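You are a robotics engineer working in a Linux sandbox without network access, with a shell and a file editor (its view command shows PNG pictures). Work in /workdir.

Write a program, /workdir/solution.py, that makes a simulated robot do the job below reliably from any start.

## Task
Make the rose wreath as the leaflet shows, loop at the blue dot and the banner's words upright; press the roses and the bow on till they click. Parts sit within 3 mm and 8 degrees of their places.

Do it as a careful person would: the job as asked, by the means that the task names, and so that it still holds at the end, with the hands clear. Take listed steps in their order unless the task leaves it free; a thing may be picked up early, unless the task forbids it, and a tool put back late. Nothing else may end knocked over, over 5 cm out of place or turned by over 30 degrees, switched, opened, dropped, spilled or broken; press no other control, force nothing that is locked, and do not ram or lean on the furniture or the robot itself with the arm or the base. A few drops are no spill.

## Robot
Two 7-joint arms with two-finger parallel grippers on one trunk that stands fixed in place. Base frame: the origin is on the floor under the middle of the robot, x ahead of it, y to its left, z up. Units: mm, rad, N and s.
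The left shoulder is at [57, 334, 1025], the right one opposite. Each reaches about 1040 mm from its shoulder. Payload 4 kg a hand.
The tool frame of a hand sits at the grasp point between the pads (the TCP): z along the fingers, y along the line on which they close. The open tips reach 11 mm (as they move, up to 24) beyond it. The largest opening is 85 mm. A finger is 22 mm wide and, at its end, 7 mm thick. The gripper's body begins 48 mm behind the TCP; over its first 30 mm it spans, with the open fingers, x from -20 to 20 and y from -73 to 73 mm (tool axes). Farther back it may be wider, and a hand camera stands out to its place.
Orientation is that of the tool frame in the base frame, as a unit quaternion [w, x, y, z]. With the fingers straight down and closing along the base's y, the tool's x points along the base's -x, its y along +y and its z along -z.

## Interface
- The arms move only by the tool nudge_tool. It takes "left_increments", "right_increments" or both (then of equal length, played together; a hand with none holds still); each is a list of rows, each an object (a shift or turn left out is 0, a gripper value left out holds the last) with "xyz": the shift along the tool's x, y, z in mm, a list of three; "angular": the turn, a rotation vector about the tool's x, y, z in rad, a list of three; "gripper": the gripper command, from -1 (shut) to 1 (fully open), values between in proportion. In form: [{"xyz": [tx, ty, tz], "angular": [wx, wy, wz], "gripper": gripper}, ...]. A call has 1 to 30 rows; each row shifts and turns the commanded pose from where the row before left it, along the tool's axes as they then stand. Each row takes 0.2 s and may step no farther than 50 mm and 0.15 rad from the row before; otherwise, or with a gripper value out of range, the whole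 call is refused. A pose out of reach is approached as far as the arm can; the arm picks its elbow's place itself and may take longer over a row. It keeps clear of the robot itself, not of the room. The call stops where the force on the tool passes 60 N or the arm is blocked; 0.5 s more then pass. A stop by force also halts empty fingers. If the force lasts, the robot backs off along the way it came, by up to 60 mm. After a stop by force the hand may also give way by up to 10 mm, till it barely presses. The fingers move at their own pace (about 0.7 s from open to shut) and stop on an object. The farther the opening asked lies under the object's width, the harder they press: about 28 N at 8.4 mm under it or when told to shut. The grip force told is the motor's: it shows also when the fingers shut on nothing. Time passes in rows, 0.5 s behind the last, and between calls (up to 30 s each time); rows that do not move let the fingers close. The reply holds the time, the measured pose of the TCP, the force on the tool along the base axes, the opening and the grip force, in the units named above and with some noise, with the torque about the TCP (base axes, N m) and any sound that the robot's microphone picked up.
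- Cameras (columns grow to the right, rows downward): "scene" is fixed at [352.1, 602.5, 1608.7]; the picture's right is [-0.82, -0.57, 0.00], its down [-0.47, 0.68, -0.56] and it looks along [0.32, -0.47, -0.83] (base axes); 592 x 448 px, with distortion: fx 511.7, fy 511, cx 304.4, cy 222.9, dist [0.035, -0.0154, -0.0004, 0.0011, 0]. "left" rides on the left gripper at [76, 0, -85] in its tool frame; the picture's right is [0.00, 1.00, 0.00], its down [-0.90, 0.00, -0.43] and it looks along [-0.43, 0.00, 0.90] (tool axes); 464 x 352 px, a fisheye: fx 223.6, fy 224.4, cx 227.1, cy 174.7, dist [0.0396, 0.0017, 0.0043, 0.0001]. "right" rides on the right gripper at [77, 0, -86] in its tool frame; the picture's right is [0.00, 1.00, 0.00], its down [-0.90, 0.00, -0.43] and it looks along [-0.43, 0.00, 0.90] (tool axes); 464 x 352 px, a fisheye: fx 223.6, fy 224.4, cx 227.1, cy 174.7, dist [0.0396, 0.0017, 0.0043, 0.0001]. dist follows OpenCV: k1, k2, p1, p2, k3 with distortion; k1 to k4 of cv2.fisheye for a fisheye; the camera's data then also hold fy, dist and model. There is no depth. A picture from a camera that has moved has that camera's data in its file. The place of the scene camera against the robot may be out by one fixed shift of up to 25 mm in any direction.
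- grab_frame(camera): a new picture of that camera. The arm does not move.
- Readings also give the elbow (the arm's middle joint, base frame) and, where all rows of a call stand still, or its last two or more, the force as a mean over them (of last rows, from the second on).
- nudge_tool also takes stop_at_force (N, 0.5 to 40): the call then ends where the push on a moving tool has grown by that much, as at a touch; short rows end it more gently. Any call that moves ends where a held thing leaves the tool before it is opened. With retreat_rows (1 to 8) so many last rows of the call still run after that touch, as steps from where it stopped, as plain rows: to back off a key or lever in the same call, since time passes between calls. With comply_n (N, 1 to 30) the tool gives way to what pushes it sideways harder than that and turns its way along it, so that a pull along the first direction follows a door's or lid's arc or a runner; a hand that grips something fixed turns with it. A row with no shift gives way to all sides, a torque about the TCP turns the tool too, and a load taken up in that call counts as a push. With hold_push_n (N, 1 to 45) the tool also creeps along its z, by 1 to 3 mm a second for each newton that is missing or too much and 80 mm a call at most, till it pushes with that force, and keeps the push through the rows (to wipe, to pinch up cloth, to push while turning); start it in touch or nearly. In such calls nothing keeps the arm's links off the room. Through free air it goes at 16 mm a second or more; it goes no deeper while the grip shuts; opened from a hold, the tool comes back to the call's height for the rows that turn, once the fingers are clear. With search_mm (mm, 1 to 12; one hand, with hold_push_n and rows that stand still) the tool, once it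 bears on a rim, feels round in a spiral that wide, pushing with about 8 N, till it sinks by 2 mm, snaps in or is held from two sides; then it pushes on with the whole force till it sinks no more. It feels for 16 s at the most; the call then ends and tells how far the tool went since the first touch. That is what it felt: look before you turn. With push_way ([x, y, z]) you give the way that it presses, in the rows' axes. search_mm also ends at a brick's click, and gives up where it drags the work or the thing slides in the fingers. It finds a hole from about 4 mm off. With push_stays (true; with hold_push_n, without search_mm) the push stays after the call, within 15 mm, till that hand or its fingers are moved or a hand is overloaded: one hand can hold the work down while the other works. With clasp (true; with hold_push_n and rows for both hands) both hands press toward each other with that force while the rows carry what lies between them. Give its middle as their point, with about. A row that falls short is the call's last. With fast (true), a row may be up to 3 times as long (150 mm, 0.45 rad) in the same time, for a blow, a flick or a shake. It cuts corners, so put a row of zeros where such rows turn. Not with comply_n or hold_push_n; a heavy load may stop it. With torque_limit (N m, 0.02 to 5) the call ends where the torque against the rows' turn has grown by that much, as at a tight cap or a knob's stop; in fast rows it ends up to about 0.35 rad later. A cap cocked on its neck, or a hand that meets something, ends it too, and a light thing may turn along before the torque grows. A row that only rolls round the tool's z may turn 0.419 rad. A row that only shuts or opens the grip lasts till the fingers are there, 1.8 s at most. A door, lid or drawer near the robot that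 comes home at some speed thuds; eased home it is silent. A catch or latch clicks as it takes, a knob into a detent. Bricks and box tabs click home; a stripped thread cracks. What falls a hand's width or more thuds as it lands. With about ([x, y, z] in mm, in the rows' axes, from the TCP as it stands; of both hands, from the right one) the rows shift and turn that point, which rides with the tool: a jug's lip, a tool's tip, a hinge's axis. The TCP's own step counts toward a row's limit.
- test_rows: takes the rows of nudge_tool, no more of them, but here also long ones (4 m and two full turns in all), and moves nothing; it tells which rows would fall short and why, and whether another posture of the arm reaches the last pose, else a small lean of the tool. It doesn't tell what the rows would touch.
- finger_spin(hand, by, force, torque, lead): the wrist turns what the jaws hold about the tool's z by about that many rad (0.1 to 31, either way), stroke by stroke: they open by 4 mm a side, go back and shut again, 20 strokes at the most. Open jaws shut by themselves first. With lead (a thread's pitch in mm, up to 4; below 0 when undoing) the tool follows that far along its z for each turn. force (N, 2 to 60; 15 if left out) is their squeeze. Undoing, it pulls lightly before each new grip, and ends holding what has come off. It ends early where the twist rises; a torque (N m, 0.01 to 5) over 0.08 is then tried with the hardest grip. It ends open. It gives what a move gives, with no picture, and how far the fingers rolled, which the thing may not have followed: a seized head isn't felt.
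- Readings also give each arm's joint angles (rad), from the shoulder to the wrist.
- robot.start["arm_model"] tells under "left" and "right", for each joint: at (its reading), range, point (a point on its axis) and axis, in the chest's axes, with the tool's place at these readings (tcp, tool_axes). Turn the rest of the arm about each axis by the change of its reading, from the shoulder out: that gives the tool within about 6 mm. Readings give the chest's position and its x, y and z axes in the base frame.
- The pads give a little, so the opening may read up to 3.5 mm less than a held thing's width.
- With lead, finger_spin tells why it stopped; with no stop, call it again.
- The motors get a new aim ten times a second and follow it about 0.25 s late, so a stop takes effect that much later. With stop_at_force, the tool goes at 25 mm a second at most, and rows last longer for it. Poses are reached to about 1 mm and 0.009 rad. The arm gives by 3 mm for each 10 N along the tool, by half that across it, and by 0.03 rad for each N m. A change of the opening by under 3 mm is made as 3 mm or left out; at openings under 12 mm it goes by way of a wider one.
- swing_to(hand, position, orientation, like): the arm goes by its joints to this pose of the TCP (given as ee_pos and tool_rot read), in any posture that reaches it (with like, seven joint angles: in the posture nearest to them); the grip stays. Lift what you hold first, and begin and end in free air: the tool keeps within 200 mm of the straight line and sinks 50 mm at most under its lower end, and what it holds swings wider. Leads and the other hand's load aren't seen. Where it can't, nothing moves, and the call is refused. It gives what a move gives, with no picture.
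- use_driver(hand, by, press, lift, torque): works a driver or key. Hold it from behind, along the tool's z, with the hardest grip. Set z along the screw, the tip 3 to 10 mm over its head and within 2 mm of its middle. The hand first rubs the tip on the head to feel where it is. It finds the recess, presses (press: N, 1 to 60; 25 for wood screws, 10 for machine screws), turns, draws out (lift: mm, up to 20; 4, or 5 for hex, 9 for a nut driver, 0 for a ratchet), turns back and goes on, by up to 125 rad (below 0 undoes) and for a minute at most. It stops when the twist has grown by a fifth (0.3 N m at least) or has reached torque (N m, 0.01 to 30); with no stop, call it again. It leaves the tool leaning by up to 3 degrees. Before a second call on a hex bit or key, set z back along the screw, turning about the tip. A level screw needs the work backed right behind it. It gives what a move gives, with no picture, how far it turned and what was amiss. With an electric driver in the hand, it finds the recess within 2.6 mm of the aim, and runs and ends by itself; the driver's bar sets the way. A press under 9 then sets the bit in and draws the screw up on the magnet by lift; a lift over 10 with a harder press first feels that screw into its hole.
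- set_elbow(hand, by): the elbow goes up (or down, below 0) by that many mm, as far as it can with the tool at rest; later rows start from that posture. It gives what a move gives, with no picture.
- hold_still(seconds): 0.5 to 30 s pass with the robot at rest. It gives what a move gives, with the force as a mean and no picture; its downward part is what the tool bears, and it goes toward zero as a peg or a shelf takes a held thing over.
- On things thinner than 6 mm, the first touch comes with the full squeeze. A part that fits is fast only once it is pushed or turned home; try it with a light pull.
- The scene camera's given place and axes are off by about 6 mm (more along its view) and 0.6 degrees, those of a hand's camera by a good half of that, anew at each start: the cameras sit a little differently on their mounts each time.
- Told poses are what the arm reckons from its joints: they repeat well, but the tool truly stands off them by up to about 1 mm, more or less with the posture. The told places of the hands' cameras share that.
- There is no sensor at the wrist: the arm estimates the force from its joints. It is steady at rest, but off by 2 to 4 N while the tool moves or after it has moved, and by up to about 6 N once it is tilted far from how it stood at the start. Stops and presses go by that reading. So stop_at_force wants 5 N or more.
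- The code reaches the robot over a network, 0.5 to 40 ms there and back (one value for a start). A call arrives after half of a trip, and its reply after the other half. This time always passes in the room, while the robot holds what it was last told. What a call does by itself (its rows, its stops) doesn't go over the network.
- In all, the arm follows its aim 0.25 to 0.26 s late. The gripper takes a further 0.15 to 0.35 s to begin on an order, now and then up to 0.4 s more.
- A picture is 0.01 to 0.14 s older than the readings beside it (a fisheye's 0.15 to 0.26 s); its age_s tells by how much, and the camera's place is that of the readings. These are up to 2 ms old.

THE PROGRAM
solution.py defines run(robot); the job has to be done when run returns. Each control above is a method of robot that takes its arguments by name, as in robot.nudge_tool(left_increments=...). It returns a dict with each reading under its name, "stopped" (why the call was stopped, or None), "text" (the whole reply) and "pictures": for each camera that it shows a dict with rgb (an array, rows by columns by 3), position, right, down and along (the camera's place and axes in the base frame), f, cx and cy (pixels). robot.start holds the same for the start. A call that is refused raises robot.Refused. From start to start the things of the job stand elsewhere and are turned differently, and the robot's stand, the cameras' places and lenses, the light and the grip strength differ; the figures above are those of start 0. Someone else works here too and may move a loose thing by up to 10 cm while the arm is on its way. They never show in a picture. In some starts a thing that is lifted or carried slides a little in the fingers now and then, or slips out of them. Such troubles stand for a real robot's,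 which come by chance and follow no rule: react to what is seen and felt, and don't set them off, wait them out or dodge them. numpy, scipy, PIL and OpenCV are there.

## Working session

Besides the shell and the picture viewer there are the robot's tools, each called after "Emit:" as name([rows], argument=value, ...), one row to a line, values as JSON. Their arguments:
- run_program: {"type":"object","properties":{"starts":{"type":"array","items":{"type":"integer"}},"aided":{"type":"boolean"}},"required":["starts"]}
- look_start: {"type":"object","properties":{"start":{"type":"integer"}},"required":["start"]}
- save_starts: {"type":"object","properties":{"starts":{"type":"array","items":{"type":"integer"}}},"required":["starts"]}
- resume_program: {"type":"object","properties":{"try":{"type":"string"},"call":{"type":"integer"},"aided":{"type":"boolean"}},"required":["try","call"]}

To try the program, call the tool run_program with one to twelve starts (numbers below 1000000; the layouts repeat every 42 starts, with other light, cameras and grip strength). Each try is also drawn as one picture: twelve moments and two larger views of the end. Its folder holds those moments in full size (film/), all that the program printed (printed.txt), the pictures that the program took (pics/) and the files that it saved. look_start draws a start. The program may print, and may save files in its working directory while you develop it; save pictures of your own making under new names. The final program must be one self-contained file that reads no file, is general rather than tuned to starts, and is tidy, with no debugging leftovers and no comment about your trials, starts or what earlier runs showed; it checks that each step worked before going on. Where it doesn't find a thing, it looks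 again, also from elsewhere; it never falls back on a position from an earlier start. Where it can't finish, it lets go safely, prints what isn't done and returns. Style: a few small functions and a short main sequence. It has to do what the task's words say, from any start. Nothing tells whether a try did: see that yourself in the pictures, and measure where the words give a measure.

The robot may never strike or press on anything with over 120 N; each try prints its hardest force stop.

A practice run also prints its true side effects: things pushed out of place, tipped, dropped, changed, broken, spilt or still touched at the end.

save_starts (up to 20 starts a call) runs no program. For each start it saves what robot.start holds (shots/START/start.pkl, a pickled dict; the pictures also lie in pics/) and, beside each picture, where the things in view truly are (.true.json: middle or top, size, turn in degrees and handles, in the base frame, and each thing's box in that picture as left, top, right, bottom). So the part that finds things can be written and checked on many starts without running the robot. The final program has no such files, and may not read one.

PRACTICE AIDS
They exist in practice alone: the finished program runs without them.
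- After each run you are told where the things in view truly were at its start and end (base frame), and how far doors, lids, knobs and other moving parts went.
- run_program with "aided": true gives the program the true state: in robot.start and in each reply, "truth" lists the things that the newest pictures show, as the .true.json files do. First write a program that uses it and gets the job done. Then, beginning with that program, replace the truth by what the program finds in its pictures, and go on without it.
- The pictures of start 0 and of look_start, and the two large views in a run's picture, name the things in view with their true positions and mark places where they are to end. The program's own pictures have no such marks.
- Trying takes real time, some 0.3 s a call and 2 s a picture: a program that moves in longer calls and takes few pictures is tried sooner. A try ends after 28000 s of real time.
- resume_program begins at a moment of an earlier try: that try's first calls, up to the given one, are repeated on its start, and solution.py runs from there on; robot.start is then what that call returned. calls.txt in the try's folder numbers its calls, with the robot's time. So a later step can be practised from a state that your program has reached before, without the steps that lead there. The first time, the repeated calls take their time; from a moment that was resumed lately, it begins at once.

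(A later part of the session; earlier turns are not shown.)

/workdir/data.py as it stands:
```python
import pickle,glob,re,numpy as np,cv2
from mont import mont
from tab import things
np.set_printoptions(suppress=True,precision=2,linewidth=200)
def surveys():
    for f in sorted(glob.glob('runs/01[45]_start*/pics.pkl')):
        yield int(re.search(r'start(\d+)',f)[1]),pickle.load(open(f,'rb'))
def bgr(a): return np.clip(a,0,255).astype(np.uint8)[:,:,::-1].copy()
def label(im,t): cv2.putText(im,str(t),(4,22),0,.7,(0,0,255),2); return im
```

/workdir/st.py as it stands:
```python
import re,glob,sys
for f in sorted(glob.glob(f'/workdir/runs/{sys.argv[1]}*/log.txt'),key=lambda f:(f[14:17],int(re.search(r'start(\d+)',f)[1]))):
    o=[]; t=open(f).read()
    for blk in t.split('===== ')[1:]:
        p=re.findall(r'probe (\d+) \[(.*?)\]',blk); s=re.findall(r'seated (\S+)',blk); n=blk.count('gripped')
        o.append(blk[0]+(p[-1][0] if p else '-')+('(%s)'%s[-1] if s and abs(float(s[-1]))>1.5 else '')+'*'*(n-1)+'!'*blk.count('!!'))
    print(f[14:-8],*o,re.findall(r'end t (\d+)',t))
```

```bash
cd /workdir; python st.py 044; cat lg.sh; sh lg.sh 044_start57 'bow 0' 150 170
```

```text
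044_start13 b0 l0 l3 l0 l0 l0 l0 l0 l3 l0 w0 w-!!!!!!!!!! ['1771']
044_start14 b0 l0 l0 l0 l0 l1 l0 l0 l0 l0 w0 w0 p0*! p0* y0 y0 r0 r0* b-!!!!!!!!!! ['1804']
044_start15 b0 l0 l0 l0 l0 l0 l0 l0 l0 l0 w0 w0 p0 p0 y0 y0 r0 r0 b4* ['848']
044_start16 b0* l2 l2 l0 l0 l2*! l0 l0 l0 l0 w0 w0 p0 p0 y5 y0 r0 r0 b0*! ['957']
044_start57 b3 l0 l0 l0 l0 l0 l0 l3 l0 l5 w0 w0 p0***! p0*!!! y0 y0 r0 r0 b1****!!! ['1562']
044_start111 b0 l0 l0 l0*! l0 l0 l0 l3 l0**!! l0*!!!!!!! w0 w0 p-*******!!!!!!!!!! ['2804']
# lg.sh run 'step pattern' [nlines] : log of one step
grep -v " view \|hoop \[" /workdir/runs/$1/log.txt | sed -n "/===== $2/,\$p" | awk 'NR>1 && /=====/{exit} {print}' | cut -c1-${4:-150} | head -${3:-30}
c836 ===== bow 0 t 1245.90
c839 first <762.1 -456.1 757.7|-0.2 -0.7 0.1> 0.04
c839 plan bow <762.1 -456.1 757.7|-0.2 -0.7 0.1> 0.04 False 10.89 [-181.5 -10.2 -14.8]
c841 plan bow <762.4 -456.8 756.0|-1.0 0.0 -0.0> 0.05 False 10.02 [-182.3 -10.4 -14.7]
c844 pinch 20 20.00 0.10
c846 pinch 19.40 18.90 0.00
c848 pinch 18.80 18.90 0.00
c850 pinch 18.20 17.90 0.00
c852 pinch 17.60 17.90 0.00
c854 pinch 17.00 17.20 0.20
c856 pinch 16.40 16.30 0.90
c857 gripped 16.10 12.80
c858 set down <615.8 -283.8 756.3|-74.5 0.8 2.0> [-256.0 -15.5 4.2]
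c865 first <614.8 -285.1 757.3|-76.5 0.7 0.9> 0.04
c871 tries (0.055, 0) (0.055, 1) (0.056, 0) (0.057, 0) (0.057, 1) (0.093, 6) (0.977, 166)
c871 plan bow <614.8 -285.3 757.3|-76.6 -0.4 0.7> 0.05 True 1.52 [-76.6 1.2 -4.9]
c873 plan bow <614.7 -285.5 756.0|-76.5 -0.0 -0.0> 0.06 True 1.22 [-76.5 1.2 -4.9]
c877 pinch 20 20.00 0.00
c879 pinch 19.40 19.10 0.20
c881 pinch 18.80 19.10 0.00
c883 pinch 18.20 18.40 0.60
c884 gripped 17.70 12.90
c887 in hand <0.8 3.0 1.1|-0.4 -2.4 11.6> 0.06
c887 peg [0.8 0.2 0.0] 0.55 [0.1 0.6 9.4]
c888    event None None OOR right hand out of reach, approached as far as the arm can: row 4 (row 4: joint 4 at its end (1 is at the shoulder); short by 20.0 mm and 0.0 r
c888 !! Peg 0: the right arm did not get to [713. -37. 825.].
c889 set down <615.5 -287.0 756.2|-89.9 -0.2 -1.8> [-89.9 2.0 8.0]
c898 check <1.3 3.0 1.5|-2.3 -0.1 0.0> 0.93
c898 peg [0.8 0.3 0.0] 0.51 [0.9 1.4 9.4]
c901 first <616.8 -285.7 757.6|-90.8 0.8 1.6> 0.04
c908 tries (0.056, 0) (0.056, 1) (0.057, 0) (0.057, 1) (0.058, 0) (0.058, 1) (0.058, 2) (0.936, 163)
c908 plan bow <616.2 -286.3 756.7|-91.1 -0.3 -0.7> 0.06 True 2.02 [-91.1 -0.1 -5.0]
c910 plan bow <616.3 -286.3 756.0|-90.8 0.0 -0.0> 0.06 True 1.22 [-90.8 -0.1 -5.0]
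c913 pinch 20 19.60 0.00
c915 pinch 19.40 17.90 0.10
c917 pinch 18.80 19.10 0.10
c919 pinch 18.20 18.40 0.10
c921 pinch 17.60 17.70 1.50
c922 gripped 17.20 13.30
c925 in hand <1.8 2.4 0.9|-0.5 -2.3 9.4> 0.06
c925 peg [1.0 0.2 0.0] 0.57 [0.2 0.7 9.4]
c926    event None None OOR right hand out of reach, approached as far as the arm can: row 4 (row 4: joint 4 at its end (1 is at the shoulder); short by 8.0 mm and 0.0 ra
c926 !! Peg 0: the right arm did not get to [713. -35. 826.].
c927 set down <615.9 -287.0 756.1|-89.9 -0.3 0.4> [-89.9 2.0 4.0]
c936 check <1.5 3.6 1.5|-2.5 -0.0 0.3> 0.93
c936 peg [0.8 0.3 0.0] 0.52 [1.0 1.5 9.4]
c939 first <617.5 -286.0 756.5|-90.0 -0.7 0.8> 0.04
c946 tries (0.049, 0) (0.05, 0) (0.05, 1) (0.051, 0) (0.056, 2) (0.943, 164)
c946 plan bow <617.4 -286.2 756.8|-90.3 0.2 0.1> 0.05 True 2.03 [-90.3 -0.0 -5.0]
c948 plan bow <617.2 -286.3 756.0|-90.1 0.0 -0.0> 0.05 True 1.22 [-90.1 -0.0 -5.0]
c953 pinch 20 20.50 0.10
c955 pinch 19.40 19.60 0.00
c957 pinch 18.80 18.40 0.10
c959 pinch 18.20 18.40 0.50
c960 gripped 16.30 15.80
c961    event stopped in row 4 (right hand): the held thing left the tool; the commanded pose is now the measured one crack 
c961 !! Peg 0: the right arm was stopped: stopped in row 4 (right hand): the held thing left the tool; the commanded pose is now the measured one.
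c967 check <1.1 2.8 1.5|-3.9 0.1 0.2> 0.93
c967 peg [0.5 0.2 0.0] 0.54 [1.0 1.5 9.4]
c970 first <622.1 -286.3 754.0|-90.6 -2.4 3.3> 0.07
c977 tries (0.078, 2) (0.078, 3) (0.079, 3) (0.079, 4) (0.08, 3) (0.081, 2) (0.081, 3) (0.082, 3)
c977 plan bow <622.3 -285.2 757.2|-90.7 1.2 2.6> 0.08 True 2.72 [-91.0 4.9 -5.1]
c979 plan bow <621.6 -285.5 756.0|-90.7 0.0 0.0> 0.09 True 1.24 [-90.7 -0.1 -5.0]
c984 pinch 20 19.60 0.00
c986 pinch 19.40 19.60 0.20
c988 pinch 18.80 18.40 0.10
c990 pinch 18.20 18.90 0.00
c992 pinch 17.60 17.70 0.00
c994 pinch 17.00 16.80 0.60
c995 gripped 15.20 5.10
c998 in hand <1.6 3.0 0.4|-0.1 -4.3 9.6> 0.04
c998 peg [0.8 0.2 0.0] 0.54 [0.2 0.6 9.4]
c1003 probe 0 [0.0 0.0 0.0] 3.17 [-1.6 0.2 3.8] 5.00
c1005    event None None OOR right hand out of reach, approached as far as the arm can: row 1 (row 1: joint 4 at its end (1 is at the shoulder); short by 3.0 mm and 0.0 r
c1007    event None None OOR right hand out of reach, approached as far as the arm can: row 1 (row 1: joint 4 at its end (1 is at the shoulder); short by 3.0 mm and 0.0 r
c1008 probe 1 [0.1 1.5 -0.1] -0.90 [0.0 0.5 -1.6] 5.30
c1009 seated -0.30 [-0.5 1.2 -0.4]
c1010 in hand <1.0 0.2 0.2|0.4 -2.2 0.7> 0.06
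c1010 on peg <2.1 0.5 1.9|0.4 -2.1 0.9>
c1013 check <1.5 -0.4 1.5|0.1 -0.3 0.3> 0.07
c1016    event None snap 
c1016 press 7 1.68 [-3.5 -0.8 8.7] True
c1019 end t 1562.80
```

```bash
cd /workdir; for f in runs/0{3[0-9],4[3-4]}*/log.txt; do echo -n "$f: "; sed -n '/===== bow/,$p' $f | grep -E "gripped|in hand|plan" | grep -B1 -A1 gripped | grep -v '^--' | cut -d' ' -f2- | sed 's/plan bow <[^>]*>//' | tr '\n' ';' | cut -c1-260; echo; done | grep grip
```

```text
runs/030_start111/log.txt:  0.07 False 29.11 [-164.6 -20.6 -0.4];gripped 14.30 8.40; 0.08 True 0.59 [-87.8 0.0 0.0]; 0.09 True 0.00 [-87.7 0.0 0.0];gripped 14.90 10.90;in hand <1.0 0.5 -0.2|0.4 -2.8 1.3> 0.05;
runs/030_start155/log.txt:  0.16 False 37.01 [-255.2 -53.5 -21.7];gripped 19.10 10.00; 0.05 True 0.79 [-138.7 0.0 0.0]; 0.06 True 0.00 [-138.6 0.0 0.0];gripped 16.00 8.80;in hand <0.2 -0.3 0.7|0.1 -0.9 -0.1> 0.05;
runs/030_start57/log.txt:  0.05 False 3.91 [-182.1 -5.6 -29.9];gripped 20.50 14.00; 0.06 True 1.55 [-60.3 6.8 -1.9]; 0.06 True 1.38 [-60.3 6.8 -1.8];gripped 17.70 8.00;in hand <-0.6 0.4 -0.1|-1.8 1.0 2.8> 0.10;
runs/030_start69/log.txt:  0.05 False 12.74 [-165.2 -19.3 -5.1];gripped 15.90 9.20; 0.05 True 0.60 [-90.6 0.0 0.0]; 0.05 True 0.00 [-90.5 0.0 0.0];gripped 17.70 14.60;in hand <0.4 -0.0 0.3|-0.9 -1.0 1.9> 0.07;
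runs/035_start1/log.txt:  0.05 True 11.88 [-168.4 -12.6 12.8];gripped 16.40 8.30;in hand <3.3 -0.1 0.6|1.1 -0.0 0.0> 0.04;
runs/035_start111/log.txt:  0.05 False 25.24 [-165.3 -19.3 -5.1];gripped 17.10 10.10; 0.05 True 0.60 [-90.5 0.0 0.0]; 0.06 True 0.00 [-90.4 0.0 0.0];gripped 17.10 13.90;in hand <-0.9 0.3 0.3|-0.3 -2.3 1.4> 0.07;
runs/035_start57/log.txt:  0.06 False 10.06 [-182.4 -10.4 -14.7];gripped 16.10 12.90; 0.05 True 1.51 [-76.3 1.2 -4.9]; 0.06 True 1.21 [-76.3 1.2 -4.9];gripped 17.70 11.50;in hand <0.6 0.2 0.0|-1.7 -2.2 2.6> 0.11;
runs/035_start6/log.txt:  0.05 False 20.59 [-107.7 1.8 -11.0];gripped 16.00 10.70; 0.05 True 4.14 [-91.3 9.9 -5.2]; 0.05 True 3.50 [-91.2 9.9 -5.2];gripped 15.60 11.30;in hand <-3.7 0.7 -0.0|-0.4 0.9 0.8> 0.04;
runs/035_start7/log.txt:  0.06 True 8.43 [-273.4 -9.7 5.5];gripped 16.00 7.20;in hand <-2.9 0.2 -0.1|-1.2 0.8 1.0> 0.05;
runs/035_start8/log.txt:  0.06 False 4.53 [-87.6 -9.8 -5.4];gripped 16.00 10.10; 0.05 True 0.68 [-89.5 5.0 0.0]; 0.05 True 0.39 [-89.4 5.0 0.1];gripped 16.00 12.20;in hand <-2.0 0.0 0.2|-0.4 2.8 0.4> 0.04;
runs/043_start11/log.txt:  0.05 True 5.65 [-158.2 -4.6 -1.9];gripped 16.00 8.60;in hand <1.4 0.8 0.8|0.3 -1.8 4.6> 0.06;
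runs/043_start12/log.txt:  0.07 False 9.83 [-48.6 -18.8 -7.9];gripped 16.00 8.20; 0.04 True 1.64 [-100.5 -0.9 -4.9]; 0.06 True 1.23 [-100.4 -0.9 -4.9];gripped 16.00 11.00;in hand <1.5 1.3 0.7|-0.1 -1.0 5.4> 0.05;
runs/043_start9/log.txt:  0.05 True 0.34 [-179.3 0.1 -5.0];gripped 15.60 18.40;in hand <-3.0 -0.2 0.4|0.2 -1.4 -0.4> 0.04;
runs/044_start14/log.txt:  0.04 True 7.82 [-168.3 -2.0 9.8];gripped 16.00 11.30; 0.13 False 73.86 [-134.8 21.9 7.8];
runs/044_start15/log.txt:  0.07 False 10.02 [-182.4 -10.4 -14.6];gripped 16.30 13.00; 0.04 True 2.15 [-75.6 9.7 2.5]; 0.05 True 1.29 [-75.6 1.2 -4.8];gripped 16.10 12.70;in hand <0.5 1.1 0.5|-0.1 -2.3 4.3> 0.06;
runs/044_start16/log.txt:  0.07 False 16.83 [-120.5 12.4 -18.5];gripped 16.60 9.90; 0.05 True 1.25 [-80.3 0.0 0.0]; 0.05 True 0.00 [-80.2 0.0 0.0];gripped 16.30 8.70;in hand <0.1 0.2 0.9|0.1 -2.1 1.9> 0.06;
runs/044_start57/log.txt:  0.05 False 10.02 [-182.3 -10.4 -14.7];gripped 16.10 12.80; 0.05 True 1.52 [-76.6 1.2 -4.9]; 0.06 True 1.22 [-76.5 1.2 -4.9];gripped 17.70 12.90;in hand <0.8 3.0 1.1|-0.4 -2.4 11.6> 0.06; 0.06 True 1.22 [-90.8 -0.1 -5.0];gripped 17.20 13.30;in hand <1.8 2.4 0.
```

```bash
cd /workdir; sh lg.sh 044_start111 'leaf pair 7' 90 150
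```

```text
c269 ===== leaf pair 7 t 382.50
c272 first <511.3 108.6 763.9|88.6 1.1 1.0> 0.06
c272 plan leaf pair <511.3 108.6 763.9|88.6 1.1 1.0> 0.06 True 2.07 [88.6 -10.0 0.2]
c274 plan leaf pair <511.5 108.7 762.5|88.4 0.0 0.0> 0.06 True 2.03 [88.4 -10.0 0.3]
c277 gripped 16.10 44.30
c279 !! Peg 7: the left arm was stopped: TEST DROP.
c285 check <0.4 1.0 -0.0|-0.1 0.0 -0.6> 0.96
c288 first <578.8 -115.9 758.0|120.5 0.8 -0.1> 0.07
c294 tries (0.059, 11) (0.061, 10) (0.063, 10) (0.064, 9) (0.064, 10) (0.066, 169) (0.066, 170) (0.067, 170)
c294 plan leaf pair <582.0 -115.6 750.3|117.2 9.6 -6.1> 0.06 False 20.61 [118.2 3.1 -5.1]
c296 plan leaf pair <582.1 -115.8 750.4|117.0 9.0 -5.7> 0.06 False 17.97 [118.0 3.5 -4.5]
c300 gripped 3.10 38.80
c301 !! Peg 7: the leaf pair is not in the fingers.
c307 check <2.0 1.7 -0.0|0.7 -0.2 -1.0> 0.93
c310 first <584.6 -112.8 758.0|30.5 12.6 6.0> 0.29
c316 tries (0.566, 50) (0.608, 43) (0.63, 50) (0.712, 127) (0.713, 50) (0.76, 52) (0.788, 124) (0.79, 128)
c316 untangle <561.3 -147.2 754.9|62.2 12.1 -4.4> <571.8 -129.6 745.3|47.2 -10.8 19.8> 0.33 0.57
c316 poor <580.9 -120.7 736.6|42.6 49.2 -14.6> 0.57
c319 first <591.4 -112.4 749.9|35.1 4.2 1.0> 0.44
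c326 tries (0.434, 149) (0.435, 152) (0.449, 149) (0.45, 146) (0.465, 148) (0.467, 149) (0.472, 146) (0.489, 28)
c326 untangle <559.8 -146.7 754.4|62.2 15.2 11.2> <576.2 -132.7 752.3|46.0 5.0 -29.7> 0.30 0.43
c326 poor <590.7 -112.5 750.7|34.4 28.7 170.4> 0.43
c329 first <513.9 201.2 762.2|88.7 0.4 0.3> 0.06
c336 tries (0.069, 0) (0.069, 1) (0.069, 2) (0.07, 0) (0.073, 3) (0.074, 3) (0.075, 4) (0.082, 179)
c336 plan leaf pair <513.8 201.3 761.0|88.6 0.1 -2.3> 0.07 True 2.23 [88.9 -10.1 -2.8]
c338 plan leaf pair <513.6 201.3 761.2|88.6 -0.0 0.0> 0.07 True 1.49 [88.6 -10.0 0.3]
c343 gripped 16.10 44.00
c346 in hand <-0.3 0.4 0.6|-0.1 -1.1 0.1> 0.07
c346 peg [-1.2 0.2 0.0] 0.17 [-0.8 -0.2 15.6]
c350 in hand <-0.2 0.0 0.3|-0.1 0.1 -0.0> 0.05
c350 peg [-0.8 0.0 0.0] 0.17 [-0.4 0.0 15.6]
c353 probe 0 [0.0 0.0 0.0] 0.33 [1.4 -0.2 3.9] 43.10
c354 seated -0.35 [1.9 1.5 2.0]
c355 in hand <-0.4 -0.1 0.3|-0.2 0.1 -0.2> 0.09
c355 on peg <0.6 0.6 2.3|179.7 0.0 -0.1>
c357 clings <1.9 0.3 25.2|-179.4 8.5 179.3> 0.09
c359 check <1.2 1.2 -0.0|-0.2 -0.1 -0.0> 0.09
```

```bash
cd /workdir; cat vv.py; grep -E "^c(28[3-9]|29[0-9]|30[0-9]|31[0-9]) .* view " runs/044_start111/log.txt | cut -c1-100; sh lg.sh 044_start111 'leaf pair 8' 200 130 | grep -v "untangle\|tries" | tail -50
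```

```text
# vv.py run:view ... : whole pictures
from dev import *
import sys
A=[];RR={}
for a in sys.argv[1:]:
    r,i=a.split(':'); R=RR.setdefault(r,None) or Rec(r); RR[r]=R
    for j in i.split(','): A.append(label(bgr(R.v(int(j)).rgb),r[9:]+' v'+j))
mont(A,'v/a.png',3,1)
c283    view 79 left [590.9 -95.2 962.3] [0.3 0.1 -9.9]
c285    view 80 left [634.4 -187.8 869.8] [-14.5 -4.9 -19.4]
c288    view 81 left [610.5 -130.2 858.1] [0.5 0.1 -10.2]
c290    view 82 left [579.0 -97.2 839.4] [90.4 0.0 -0.1]
c292    view 83 left [560.5 -116.3 839.4] [180.5 0.2 -0.0]
c294    view 84 left [566.0 -129.6 839.1] [225.4 -0.1 -0.0]
c296    view 85 left [566.9 -98.8 810.3] [118.1 3.2 -5.3]
c305    view 86 left [590.0 -93.6 962.5] [12.9 2.1 -9.9]
c307    view 87 left [619.0 -181.8 872.0] [12.7 6.6 -29.2]
c310    view 88 left [597.0 -91.1 858.4] [12.8 2.2 -9.7]
c312    view 89 left [581.3 -93.9 838.7] [102.8 0.0 0.1]
c314    view 90 left [567.4 -117.1 839.4] [192.9 -0.0 0.1]
c316    view 91 left [571.9 -125.4 838.6] [222.9 -0.2 -0.1]
c319    view 92 left [548.7 -146.7 852.2] [222.9 -0.3 -0.2]
c648 poor <775.0 389.8 778.6|89.8 80.5 -118.1> 0.47
c660 first <797.8 472.0 767.4|76.3 14.6 -4.6> 0.44
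c666 poor <798.8 468.4 767.1|79.7 18.0 -26.6> 0.51
c669 first <746.8 490.7 765.5|93.3 16.4 -2.6> 0.47
c675 poor <754.2 500.9 755.3|-83.4 -18.5 -166.1> 0.67
c678 first <819.6 476.4 772.9|5.4 0.6 13.3> 0.52
c684 poor <805.1 461.4 794.1|19.6 7.9 19.4> 0.53
c685 poor <1034.0 429.0 764.0|96.0 0.0 0.0> inf
c686 poor <1103.0 438.0 764.0|96.0 0.0 0.0> inf
c689 first <774.7 392.5 756.1|16.1 7.3 -2.4> 0.67
c695 poor <777.6 391.9 773.3|103.0 79.3 -107.2> 0.50
c711 first <587.4 -114.7 753.2|32.9 12.7 0.6> 0.30
c717 poor <583.2 -118.5 737.3|43.0 43.6 -10.3> 0.48
c720 first <797.6 472.4 767.4|76.2 14.9 -4.6> 0.44
c726 poor <795.5 474.5 775.5|80.0 16.0 154.9> 0.48
c729 first <746.3 493.8 766.8|93.2 13.5 -2.8> 0.51
c735 poor <753.9 500.9 754.8|-83.7 -18.9 -163.1> 0.69
c738 first <856.6 476.4 757.4|102.6 10.6 5.3> 0.58
c744 plan leaf pair <856.3 497.0 756.8|81.0 24.9 142.5> 0.32 False 25.48 [98.8 3.3 -23.3]
c746 poor <857.9 499.3 754.5|83.8 24.5 144.0> 0.58
c747 poor <1034.0 420.0 764.0|96.0 0.0 0.0> inf
c748 poor <1061.0 396.0 764.0|0.0 0.0 0.0> inf
c751 first <777.3 392.8 755.9|17.6 11.7 -4.4> 0.67
c757 poor <781.4 394.5 769.3|-165.1 -35.7 -31.4> 0.53
c758 poor <1100.0 429.0 764.0|96.0 0.0 0.0> inf
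c758 !! Peg 8: no loose leaf pair is to be seen.
c764 check <3.8 0.9 -0.0|-0.3 0.5 -0.5> 0.94
c767 first <778.2 394.7 751.7|14.7 9.5 -4.7> 0.64
c773 poor <778.3 392.1 772.8|163.5 -51.0 -46.7> 0.46
c785 first <796.6 472.4 766.6|75.6 14.9 -4.3> 0.44
c791 poor <793.1 474.6 776.8|-102.0 -18.5 -149.7> 0.49
c794 first <746.5 493.0 766.0|92.7 15.7 -3.5> 0.50
c800 poor <754.1 501.0 755.5|95.1 19.9 165.5> 0.71
c801 poor <1055.0 480.0 764.0|12.0 0.0 0.0> inf
c804 first <855.4 475.1 758.5|104.9 6.6 5.8> 0.58
c810 plan leaf pair <859.2 487.5 759.7|-95.1 -29.0 79.6> 0.30 False 26.00 [146.0 29.3 -27.7]
c812 poor <861.0 489.3 757.3|-94.1 -28.4 79.1> 1.93
c813 poor <1031.0 453.0 764.0|84.0 0.0 0.0> inf
c816 first <778.5 393.7 760.8|10.4 -14.4 1.1> 0.65
c822 poor <781.4 400.7 741.0|-21.7 -60.7 -156.8> 1.34
c823 poor <1103.0 435.0 764.0|96.0 0.0 0.0> inf
c839 first <587.0 -114.4 754.0|32.8 12.7 2.6> 0.29
c845 poor <582.3 -118.4 736.7|43.0 44.5 -6.4> 0.48
c848 first <797.9 472.5 769.0|76.4 14.6 -5.5> 0.44
c854 poor <799.0 469.1 767.0|80.3 18.7 -28.1> 0.51
c857 first <745.0 491.7 767.6|93.8 16.2 -0.8> 0.47
c863 poor <754.9 499.2 755.4|-80.0 -9.2 -170.8> 0.58
c866 first <853.0 474.3 762.3|99.0 13.4 6.1> 0.55
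c872 plan leaf pair <853.6 494.8 757.4|81.7 26.4 121.8> 0.33 False 30.97 [115.4 10.7 -27.7]
c874 poor <855.9 498.0 754.4|84.2 26.0 128.5> 0.85
```

```bash
cd /workdir; python vv.py 044_start111:81,85,86,88,90,92; sed -n '/===== leaf pair 8/,/===== white/p' runs/044_start111/log.txt | grep -v " view \|hoop \[" | tail -32 | cut -c1-150
```

```text
c1337 tries (0.31, 135) (0.319, 116) (0.328, 41) (0.331, 43) (0.331, 47) (0.334, 146) (0.338, 64) (0.35, 110)
c1337 untangle <820.2 476.5 769.9|174.0 2.0 -39.2> <816.1 470.0 764.6|-143.8 3.1 -24.4> 0.39 0.31
c1337 plan leaf pair <851.9 491.3 763.4|79.1 26.0 142.9> 0.31 False 24.10 [100.6 11.4 -21.2]
c1339 poor <854.9 495.8 758.9|82.2 24.7 146.7> 0.70
c1340 poor <1034.0 429.0 764.0|96.0 0.0 0.0> inf
c1341 poor <1061.0 405.0 764.0|0.0 0.0 0.0> inf
c1342 poor <1103.0 435.0 764.0|96.0 0.0 0.0> inf
c1345 first <777.8 393.0 759.3|37.2 16.1 -2.1> 0.62
c1351 tries (0.524, 48) (0.527, 53) (0.532, 43) (0.534, 91) (0.541, 51) (0.596, 36) (0.604, 63) (0.61, 62)
c1351 untangle <780.0 411.0 786.4|89.5 -17.7 -9.8> <785.1 417.7 774.5|64.7 -26.5 -14.6> 0.45 0.52
c1351 poor <779.4 394.3 771.3|14.8 37.5 33.7> 0.52
c1367 first <587.2 -113.6 755.0|33.4 11.4 1.7> 0.30
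c1373 tries (0.448, 133) (0.471, 45) (0.525, 126) (0.528, 49) (0.544, 49) (0.545, 130) (0.577, 46) (0.635, 127)
c1373 untangle <562.3 -150.1 756.2|67.6 10.5 -14.4> <576.2 -132.6 748.9|43.9 -2.5 -36.5> 0.27 0.45
c1373 plan leaf pair <588.4 -113.1 744.1|38.3 46.2 175.5> 0.45 False 24.84 [41.3 -6.4 2.6]
c1375 plan leaf pair <589.8 -112.9 746.9|36.0 40.7 174.6> 0.41 False 21.56 [39.5 -3.6 -2.0]
c1380 gripped 22.90 43.50
c1381 set down <486.8 251.5 791.4|-83.0 70.1 3.2> [92.8 -69.9 -5.2]
c1388 first <488.2 229.5 759.8|87.7 2.9 0.3> 0.06
c1395 tries (0.056, 1) (0.056, 2) (0.056, 3) (0.057, 0) (0.062, 179) (0.063, 178) (0.064, 178) (0.066, 177)
c1395 plan leaf pair <488.5 230.2 753.2|87.7 0.6 -2.0> 0.06 True 5.21 [87.7 -15.0 0.6]
c1397 plan leaf pair <488.3 230.2 755.9|87.5 0.0 0.0> 0.10 True 4.82 [87.5 -15.0 0.6]
c1400 gripped 16.10 43.30
c1403 in hand <-0.5 0.5 0.1|-0.1 -0.8 0.1> 0.05
c1403 peg [-0.5 -0.2 0.0] 0.43 [-2.0 -0.9 15.7]
c1406 probe 0 [0.0 0.0 0.0] 0.20 [0.5 1.1 3.2] 43.90
c1407 seated -0.10 [1.7 2.6 2.5]
c1408 in hand <-0.3 -0.3 -0.0|-0.2 1.2 -0.0> 0.09
c1408 on peg <0.9 0.9 0.2|179.9 1.0 -0.2>
c1410 clings <0.0 0.2 28.6|-179.9 14.0 179.9> 0.10
c1412 check <0.9 1.0 0.0|0.1 -0.0 -0.0> 0.09
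c1412 ===== white rose 1 t 2197.20
```

View /workdir/v/a.png

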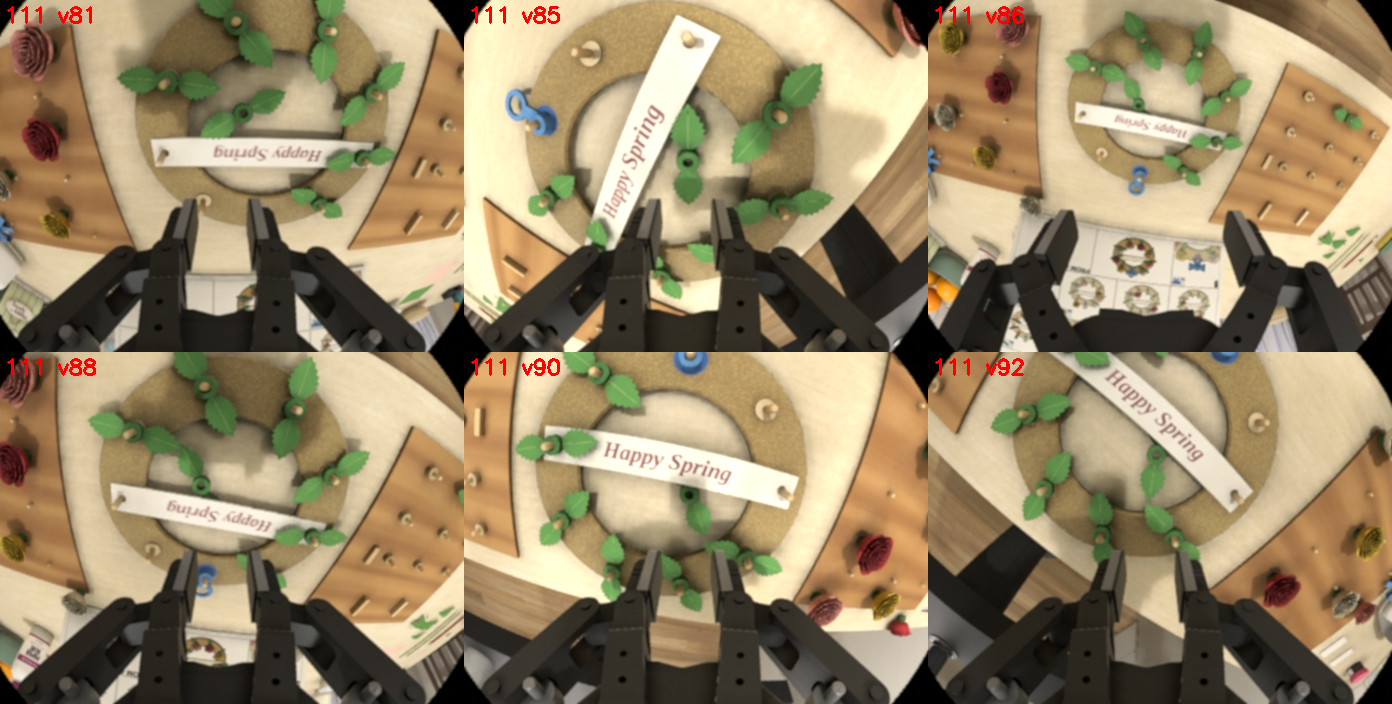

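```bash
cd /workdir; sh lg.sh 044_start13 'white rose 6' 24 150; sh lg.sh 044_start13 'white rose 1' 14 150; grep -n "pull\|^c[0-9]* hoop" runs/044_start13/log.txt | awk 'NR<12 || NR%6==0' | cut -c1-120;  sed -n '/===== white rose 6/,$p' runs/044_start13/log.txt | grep " view " | head -20
```

```text
c356 ===== white rose 6 t 472.20
c357 poor <983.0 -400.0 756.0|48.0 0.0 0.0> inf
c360 first <882.1 -42.1 752.4|67.7 -3.4 1.1> 0.76
c360 poor <882.1 -42.1 752.4|67.7 -3.4 1.1> 0.76
c363 first <813.5 -233.2 744.6|54.8 -0.1 12.1> 0.56
c369 tries (0.777, 50) (0.783, 55) (0.786, 53) (0.799, 53) (0.823, 54) (0.823, 58) (0.829, 52) (0.833, 52)
c369 poor <799.8 -227.0 750.8|48.7 -4.0 50.1> 0.78
c372 first <891.8 -175.4 752.2|-4.1 3.0 6.0> 0.47
c376 tries (0.555, 26) (0.563, 27) (0.565, 26) (0.572, 26) (0.574, 27) (0.575, 28) (0.589, 25) (0.591, 28)
c376 poor <910.3 -161.3 745.2|168.2 0.3 -26.3> 0.56
c388 first <882.4 -42.2 752.5|67.0 -4.1 0.9> 0.76
c388 poor <882.4 -42.2 752.5|67.0 -4.1 0.9> 0.76
c389 poor <980.0 -397.0 756.0|48.0 0.0 0.0> inf
c392 first <895.0 -174.5 751.2|2.6 2.5 5.8> 0.51
c392 tries (0.433, 26) (0.442, 21) (0.442, 23) (0.448, 26) (0.451, 19) (0.451, 29) (0.451, 32) (0.454, 25)
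c392 poor <922.1 -172.8 732.6|143.0 -8.9 -24.6> 0.43
c395 first <823.4 -230.9 742.2|19.0 13.4 8.1> 0.49
c401 tries (0.54, 35) (0.54, 40) (0.626, 41) (0.687, 41) (0.688, 38) (0.77, 44) (0.816, 43) (0.845, 45)
c401 poor <850.8 -250.0 704.4|165.1 -12.3 33.2> 0.54
c415 poor <980.0 -418.0 756.0|36.0 0.0 0.0> inf
c416 poor <839.0 131.0 756.0|48.0 0.0 0.0> inf
c419 first <857.0 74.4 747.2|-3.1 3.9 2.3> 0.42
c419 tries (0.303, 21) (0.305, 15) (0.306, 22) (0.307, 22) (0.309, 19) (0.315, 20) (0.315, 25) (0.319, 27)
c419 poor <887.8 78.9 727.2|129.8 -21.9 0.2> 0.30
c317 ===== white rose 1 t 420.80
c330 first <704.2 -348.9 756.2|23.1 -1.0 0.0> 0.03
c330 plan white rose <704.2 -348.9 756.2|23.1 -1.0 0.0> 0.03 True 0.04 [-51.9 0.0 0.0]
c332 plan white rose <703.9 -348.9 756.0|22.4 -0.0 -0.0> 0.03 True 0.00 [-52.6 0.0 0.0]
c335 pinch 42.80 43.20 0.10
c337 pinch 42.20 43.20 1.80
c339 gripped 42.40 8.00
c342 drift 0.00 0.63
c342 peg [-0.2 0.2 0.0] 0.48 [-2.0 -1.0 9.4]
c345 probe 0 [0.0 0.0 0.0] -0.18 [-0.6 2.5 3.2] 14.30
c346 seated -0.08 [-0.7 2.2 3.4]
c347 drift 0.00 0.62
c347 on peg <0.1 0.0 1.6|15.1 0.3 0.0>
c350 check <-1.4 0.6 1.5|10.3 0.3 0.3> 0.11
12:c22 hoop [2, 3, 4, 5, 6, 7, 8] [620.7 -38.2 8.1 14.3 -5.7 -0.8 -0.8 -3.4 -2.4] 410
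14:c24 hoop [9] [612.7 -44.0 6.0] 9
15:c24 hoop [9] [560.4 -52.0 7.8] 198
23:c39 hoop [10, 11, 12, 13, 14, 15, 16] [558.1 -46.3 7.4 -1.7 -1.1 -3.5 0.0 -1.1 0.1] 2011
31:c54 hoop [17, 18, 19, 20, 21, 22, 23] [559.2 -46.3 7.4 -4.7 -0.6 5.7 -0.3 -1.4 -0.5] 1869
45:c75 hoop [30] [559.1 -47.0 7.6] 170
62:c94 hoop [35] [559.7 -46.2 7.6] 148
80:c115 hoop [40] [559.4 -45.1 8.2] 70
107:c153 hoop [46] [559.6 -44.3 8.0] 37
127:c173 hoop [52] [559.9 -44.5 8.0] 98
147:c195 hoop [58] [558.9 -44.5 7.8] 120
167:c218 hoop [64] [559.5 -44.8 7.6] 94
243:c306 hoop [84] [562.8 -43.7 9.0] 110
458:c587 hoop [189] [561.4 -42.9 8.2] 227
613:c806 hoop [277] [561.3 -42.6 8.2] 230
763:c1016 hoop [362] [561.6 -42.4 8.5] 229
c360    view 98 right [821.4 -33.9 853.2] [-12.3 -6.3 -29.2]
c363    view 99 right [851.3 -261.2 889.0] [-27.2 -13.5 -26.8]
c365    view 100 right [808.6 -230.3 838.5] [-27.1 -9.0 -18.2]
c367    view 101 right [808.5 -230.7 838.4] [-27.2 -9.1 -17.8]
c369    view 102 right [809.0 -231.0 838.3] [-27.2 -9.1 -17.8]
c372    view 103 right [827.8 -130.7 890.8] [-12.3 -6.2 -29.5]
c374    view 104 right [844.2 -167.0 858.6] [-12.4 -6.5 -29.3]
c376    view 105 right [843.2 -166.4 858.4] [-12.4 -6.4 -29.3]
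c379    view 106 right [578.1 -287.8 919.6] [-27.3 0.1 -0.3]
c381    view 107 right [712.9 -274.6 923.3] [-27.2 -4.7 -9.1]
c383    view 108 right [712.0 -436.3 923.1] [-42.0 -6.7 -7.5]
c385    view 109 right [551.7 -435.6 923.1] [-42.0 -6.7 -7.5]
c388    view 110 right [822.2 -31.1 853.3] [-12.4 -6.4 -29.5]
c392    view 111 right [823.0 -128.2 890.7] [-12.4 -6.4 -29.5]
c395    view 112 right [813.1 -241.9 900.9] [-27.4 -9.3 -17.9]
c397    view 113 right [812.0 -217.1 832.8] [-42.2 -20.0 -22.1]
c399    view 114 right [811.7 -217.1 832.5] [-42.1 -20.4 -22.5]
c401    view 115 right [811.6 -217.1 833.2] [-42.1 -20.4 -22.5]
c404    view 116 right [653.7 -65.5 919.7] [-42.1 0.0 0.1]
c406    view 117 right [523.1 -184.7 919.7] [-42.2 -0.0 -0.2]
```

```bash
cd /workdir; sh lg.sh 044_start14 'bow 0' 44 150 | grep -v pinch; sed -n '/===== bow/,$p' runs/044_start14/log.txt | grep " view " | head -24 | cut -c1-50
```

```text
c632 ===== bow 0 t 872.80
c635 first <681.3 -453.8 757.9|12.1 -0.5 0.4> 0.03
c635 plan bow <681.3 -453.8 757.9|12.1 -0.5 0.4> 0.03 True 8.66 [-167.9 -2.1 9.8]
c637 plan bow <681.4 -454.3 756.0|11.7 0.0 -0.0> 0.04 True 7.82 [-168.3 -2.0 9.8]
c647 gripped 16.00 11.30
c649 !! Peg 0: the right arm was stopped: TEST DROP.
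c655 check <-1.3 3.0 1.5|2.4 -0.8 0.3> 0.93
c655 peg [0.5 0.0 0.0] 0.52 [0.8 -1.3 9.4]
c658 first <710.7 -168.2 750.8|43.8 2.7 -1.7> 0.46
c664 tries (0.129, 178) (0.13, 178) (0.13, 179) (0.131, 178) (0.132, 177) (0.132, 178) (0.134, 179) (0.287, 169)
c664 plan bow <710.7 -167.0 774.4|-136.5 -0.2 178.8> 0.13 False 73.86 [-134.8 21.9 7.8]
c676 first <711.1 -167.5 750.5|43.3 0.6 -7.5> 0.56
c683 tries (0.128, 176) (0.132, 176) (0.188, 178) (0.189, 178) (0.191, 179) (0.192, 179) (0.193, 178) (0.195, 179)
c683 plan bow <711.1 -167.3 774.3|-136.6 -0.5 177.0> 0.13 False 69.06 [-135.2 23.1 9.2]
c699 first <711.0 -167.2 749.6|42.0 1.1 1.1> 0.53
c706 tries (0.122, 176) (0.178, 178) (0.178, 179) (0.179, 178) (0.183, 178) (0.184, 179) (0.185, 178) (0.194, 177)
c706 plan bow <711.0 -167.7 775.2|-136.5 0.5 176.2> 0.12 False 66.00 [-135.0 24.3 9.0]
c709 first <440.5 -706.3 742.6|-95.1 5.5 1.1> 0.66
c715 tries (0.732, 21) (0.757, 60) (0.78, 74) (0.791, 77) (0.808, 92) (0.825, 91) (0.856, 68) (0.863, 95)
c715 poor <433.7 -705.7 702.2|-92.5 12.0 17.8> 0.73
c715 !! Peg 0: no loose bow is to be seen.
c721 check <-1.2 3.5 1.5|1.3 -0.7 0.2> 0.93
c721 peg [0.8 0.0 0.0] 0.53 [1.4 -0.7 9.4]
c724 first <440.3 -706.8 738.3|-91.8 1.1 2.4> 0.66
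c731 tries (0.68, 28) (0.755, 73) (0.757, 76) (0.78, 78) (0.818, 77) (0.886, 79) (0.918, 79) (0.941, 79)
c731 poor <450.0 -709.1 715.4|-91.4 7.1 28.0> 0.68
c743 first <710.3 -167.6 749.0|44.4 -0.1 5.4> 0.47
c749 tries (0.126, 179) (0.127, 179) (0.13, 179) (0.131, 178) (0.132, 178) (0.133, 177) (0.133, 178) (0.134, 178)
c749 plan bow <711.0 -167.0 773.9|-136.7 0.1 179.4> 0.13 False 76.61 [-135.0 21.7 7.1]
c765 first <710.2 -166.7 751.3|43.9 1.1 -6.8> 0.60
c772 tries (0.115, 177) (0.116, 177) (0.118, 177) (0.186, 178) (0.186, 179) (0.187, 178) (0.189, 177) (0.189, 178)
c772 plan bow <711.1 -167.1 774.7|-136.5 -0.2 177.5> 0.12 False 71.97 [-135.0 22.9 8.7]
c772 !! Peg 0: no loose bow is to be seen.
c778 check <1.5 3.6 1.5|-2.5 -0.2 0.1> 0.93
c778 peg [1.0 0.2 0.0] 0.52 [1.3 0.9 9.4]
c781 first <711.1 -167.1 748.3|42.7 -0.3 1.4> 0.47
c788 tries (0.136, 175) (0.188, 177) (0.189, 178) (0.19, 178) (0.191, 177) (0.191, 178) (0.191, 179) (0.192, 178)
c788 plan bow <711.1 -167.5 775.2|-136.6 0.3 175.9> 0.14 False 65.65 [-135.1 24.4 9.4]
c800 first <710.5 -167.1 747.8|43.7 -1.1 6.3> 0.48
c806 tries (0.119, 178) (0.119, 179) (0.12, 178) (0.12, 179) (0.121, 178) (0.121, 179) (0.122, 178) (0.147, 177)
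c635    view 162 right [712.6 -486.0 869.2] [-45.5
c637    view 163 right [690.9 -451.6 824.7] [-167.
c653    view 164 right [572.2 -73.4 959.6] [-239.5
c655    view 165 right [653.9 -47.0 857.0] [-239.5
c658    view 166 right [657.3 -107.5 864.3] [-239.
c660    view 167 right [701.7 -184.9 838.7] [-149.
c662    view 168 right [728.0 -191.1 837.9] [-59.4
c664    view 169 right [722.8 -177.7 840.6] [-29.3
c667    view 170 right [531.6 -340.2 923.3] [-29.3
c669    view 171 right [711.7 -361.7 920.2] [-44.3
c671    view 172 right [690.6 -501.9 923.5] [-44.3
c673    view 173 right [544.4 -526.8 920.0] [-59.2
c676    view 174 right [721.9 -198.7 875.6] [-59.5
c678    view 175 right [722.1 -177.2 840.8] [-29.5
c681    view 176 right [707.9 -158.0 838.7] [-239.
c683    view 177 right [700.8 -183.9 838.6] [-149.
c686    view 178 right [577.2 -125.8 920.2] [-149.
c688    view 179 right [447.6 -245.0 920.5] [-149.
c690    view 180 right [447.1 -425.5 920.7] [-149.
c692    view 181 right [577.7 -595.7 920.3] [-149.
c694    view 182 right [707.7 -424.6 920.7] [-149.
c696    view 183 right [677.0 -224.4 919.3] [-149.
c699    view 184 right [670.4 -191.8 869.9] [-149.
c701    view 185 right [728.4 -191.5 836.6] [-59.3
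```

```bash
cd /workdir; python vv.py 044_start13:106,116,117 044_start14:166,168,169
```

```text
(no output)
```

View /workdir/v/a.png

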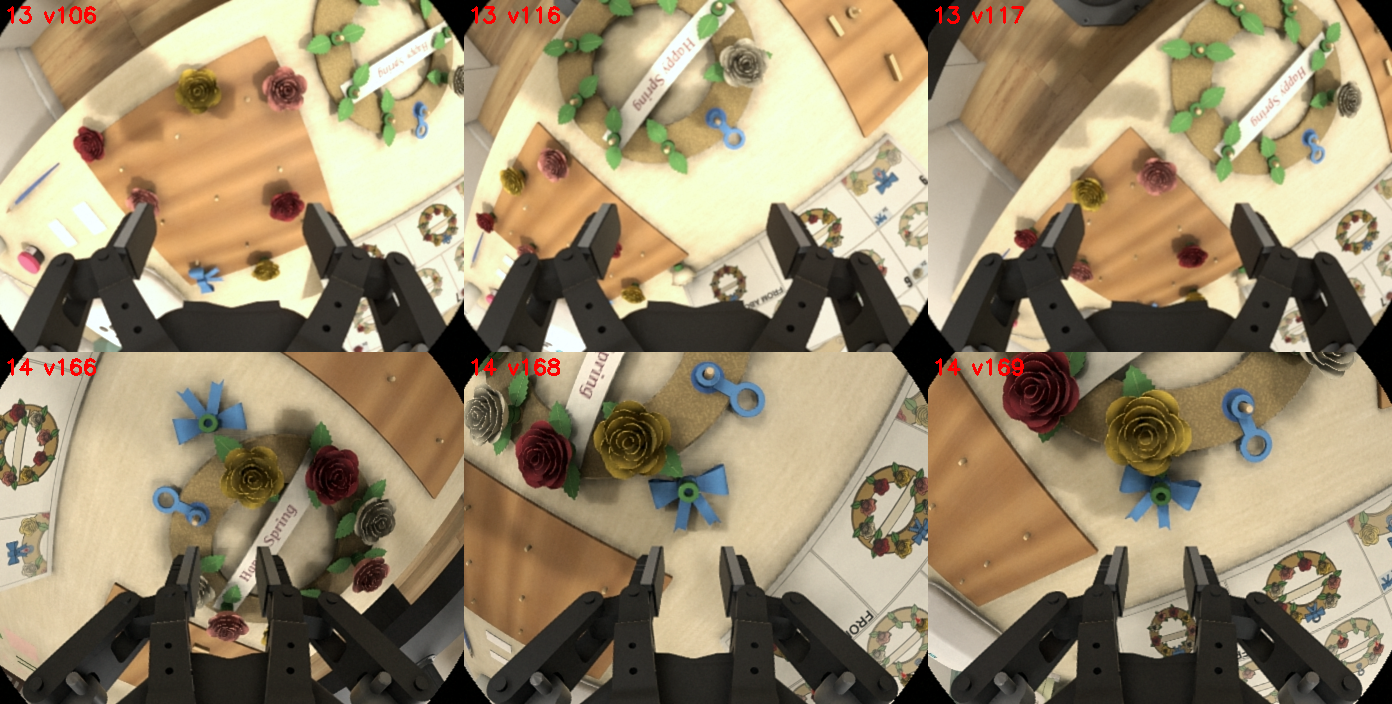

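```bash
cd /workdir; python vv.py 044_start13:99,100,103,107,112,113; cat dev.py | head -50
```

```text
import glob
for f in sorted(glob.glob('/workdir/p/[1-8]_*.py')): exec(compile(open(f).read()+'\n',f,'exec'))
from data import *
def hoop_gain(V,H):
    pts=np.r_[H[:2],760]+np.array([80,105.])[:,None,None]*unit(np.arange(0,360,6.))
    c=np.concatenate([v.sample(v.raw,pts)[v.sample(v.open,pts)>.9] for v in V]); l=np.median(np.log((c+1)/(c[:,1:2]+1)),0)
    return np.exp([.17,0,-.41]-l)
def show(p,pose,s=3):
    v=p.view; h,w=p.seen.shape[:2]; im=cv2.resize(bgr(v.rgb[p.low[1]:p.low[1]+h,p.low[0]:p.low[0]+w]*(.6+.4*p.weight[...,:1])),None,fx=s,fy=s,interpolation=cv2.INTER_CUBIC)
    d=p.drawn(pose); m=np.zeros((h,w,3),np.float32); m[...,:min(3,d.shape[2])]=p.seen[...,:3]*255
    m=cv2.resize(m.astype(np.uint8),None,fx=s,fy=s,interpolation=cv2.INTER_CUBIC)
    for c in range(d.shape[2]):
        cs,_=cv2.findContours(np.uint8(cv2.resize(d[...,c],None,fx=s,fy=s,interpolation=cv2.INTER_CUBIC)>.5),cv2.RETR_LIST,cv2.CHAIN_APPROX_NONE)
        cv2.drawContours(im,cs,-1,(255,0,255),1); cv2.drawContours(m,cs,-1,(0,0,255),1)
    return im,m
def tile(ims,out,cols,size=200):
    A=[]
    for i in ims:
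        f=size/max(i.shape[:2]); A.append(cv2.resize(i,None,fx=f,fy=f,interpolation=cv2.INTER_AREA))
    mont(A,out,cols,1)
def survey_views(s,P,n,pre):
    x=pickle.load(open('cal.pkl','rb'))[s,n][0]; g=hoop_gain([View(P[f'{n}h{i}'],85).mount(x[:6]) for i in range(10)],x[6:8])
    return [View(P[k],85).correct(x[:6],g) for k in P if k.startswith(pre)],np.r_[x[6:8],760]
KINDS={k.name:k for k in [BANNER,LOOP,LEAF,BOW]+ROSES}
class Rec:
    def __init__(s,run):
        s.dir=sorted(glob.glob(f'/workdir/runs/{run}*'))[-1] if '_' not in run else '/workdir/runs/'+run
        d=pickle.load(open(s.dir+'/rec.pkl','rb')); s.__dict__.update(d); s.c={}
    def v(s,i):
        if i not in s.c:
            d=s.views[i]; s.c[i]=View(dict(d['pic'],rgb=cv2.imdecode(d['pic']['rgb'],1)),d['opening']).correct(d['error'],d['gains']); s.c[i].n=i
        return s.c[i]
def pf(a): return '<%.1f %.1f %.1f|%.0f %.1f %.1f>'%(*a[:3,3],*Rotation.from_matrix(a[:3,:3]).as_euler('ZYX',degrees=True))
def note(*a): print(*a,end=' ')
```

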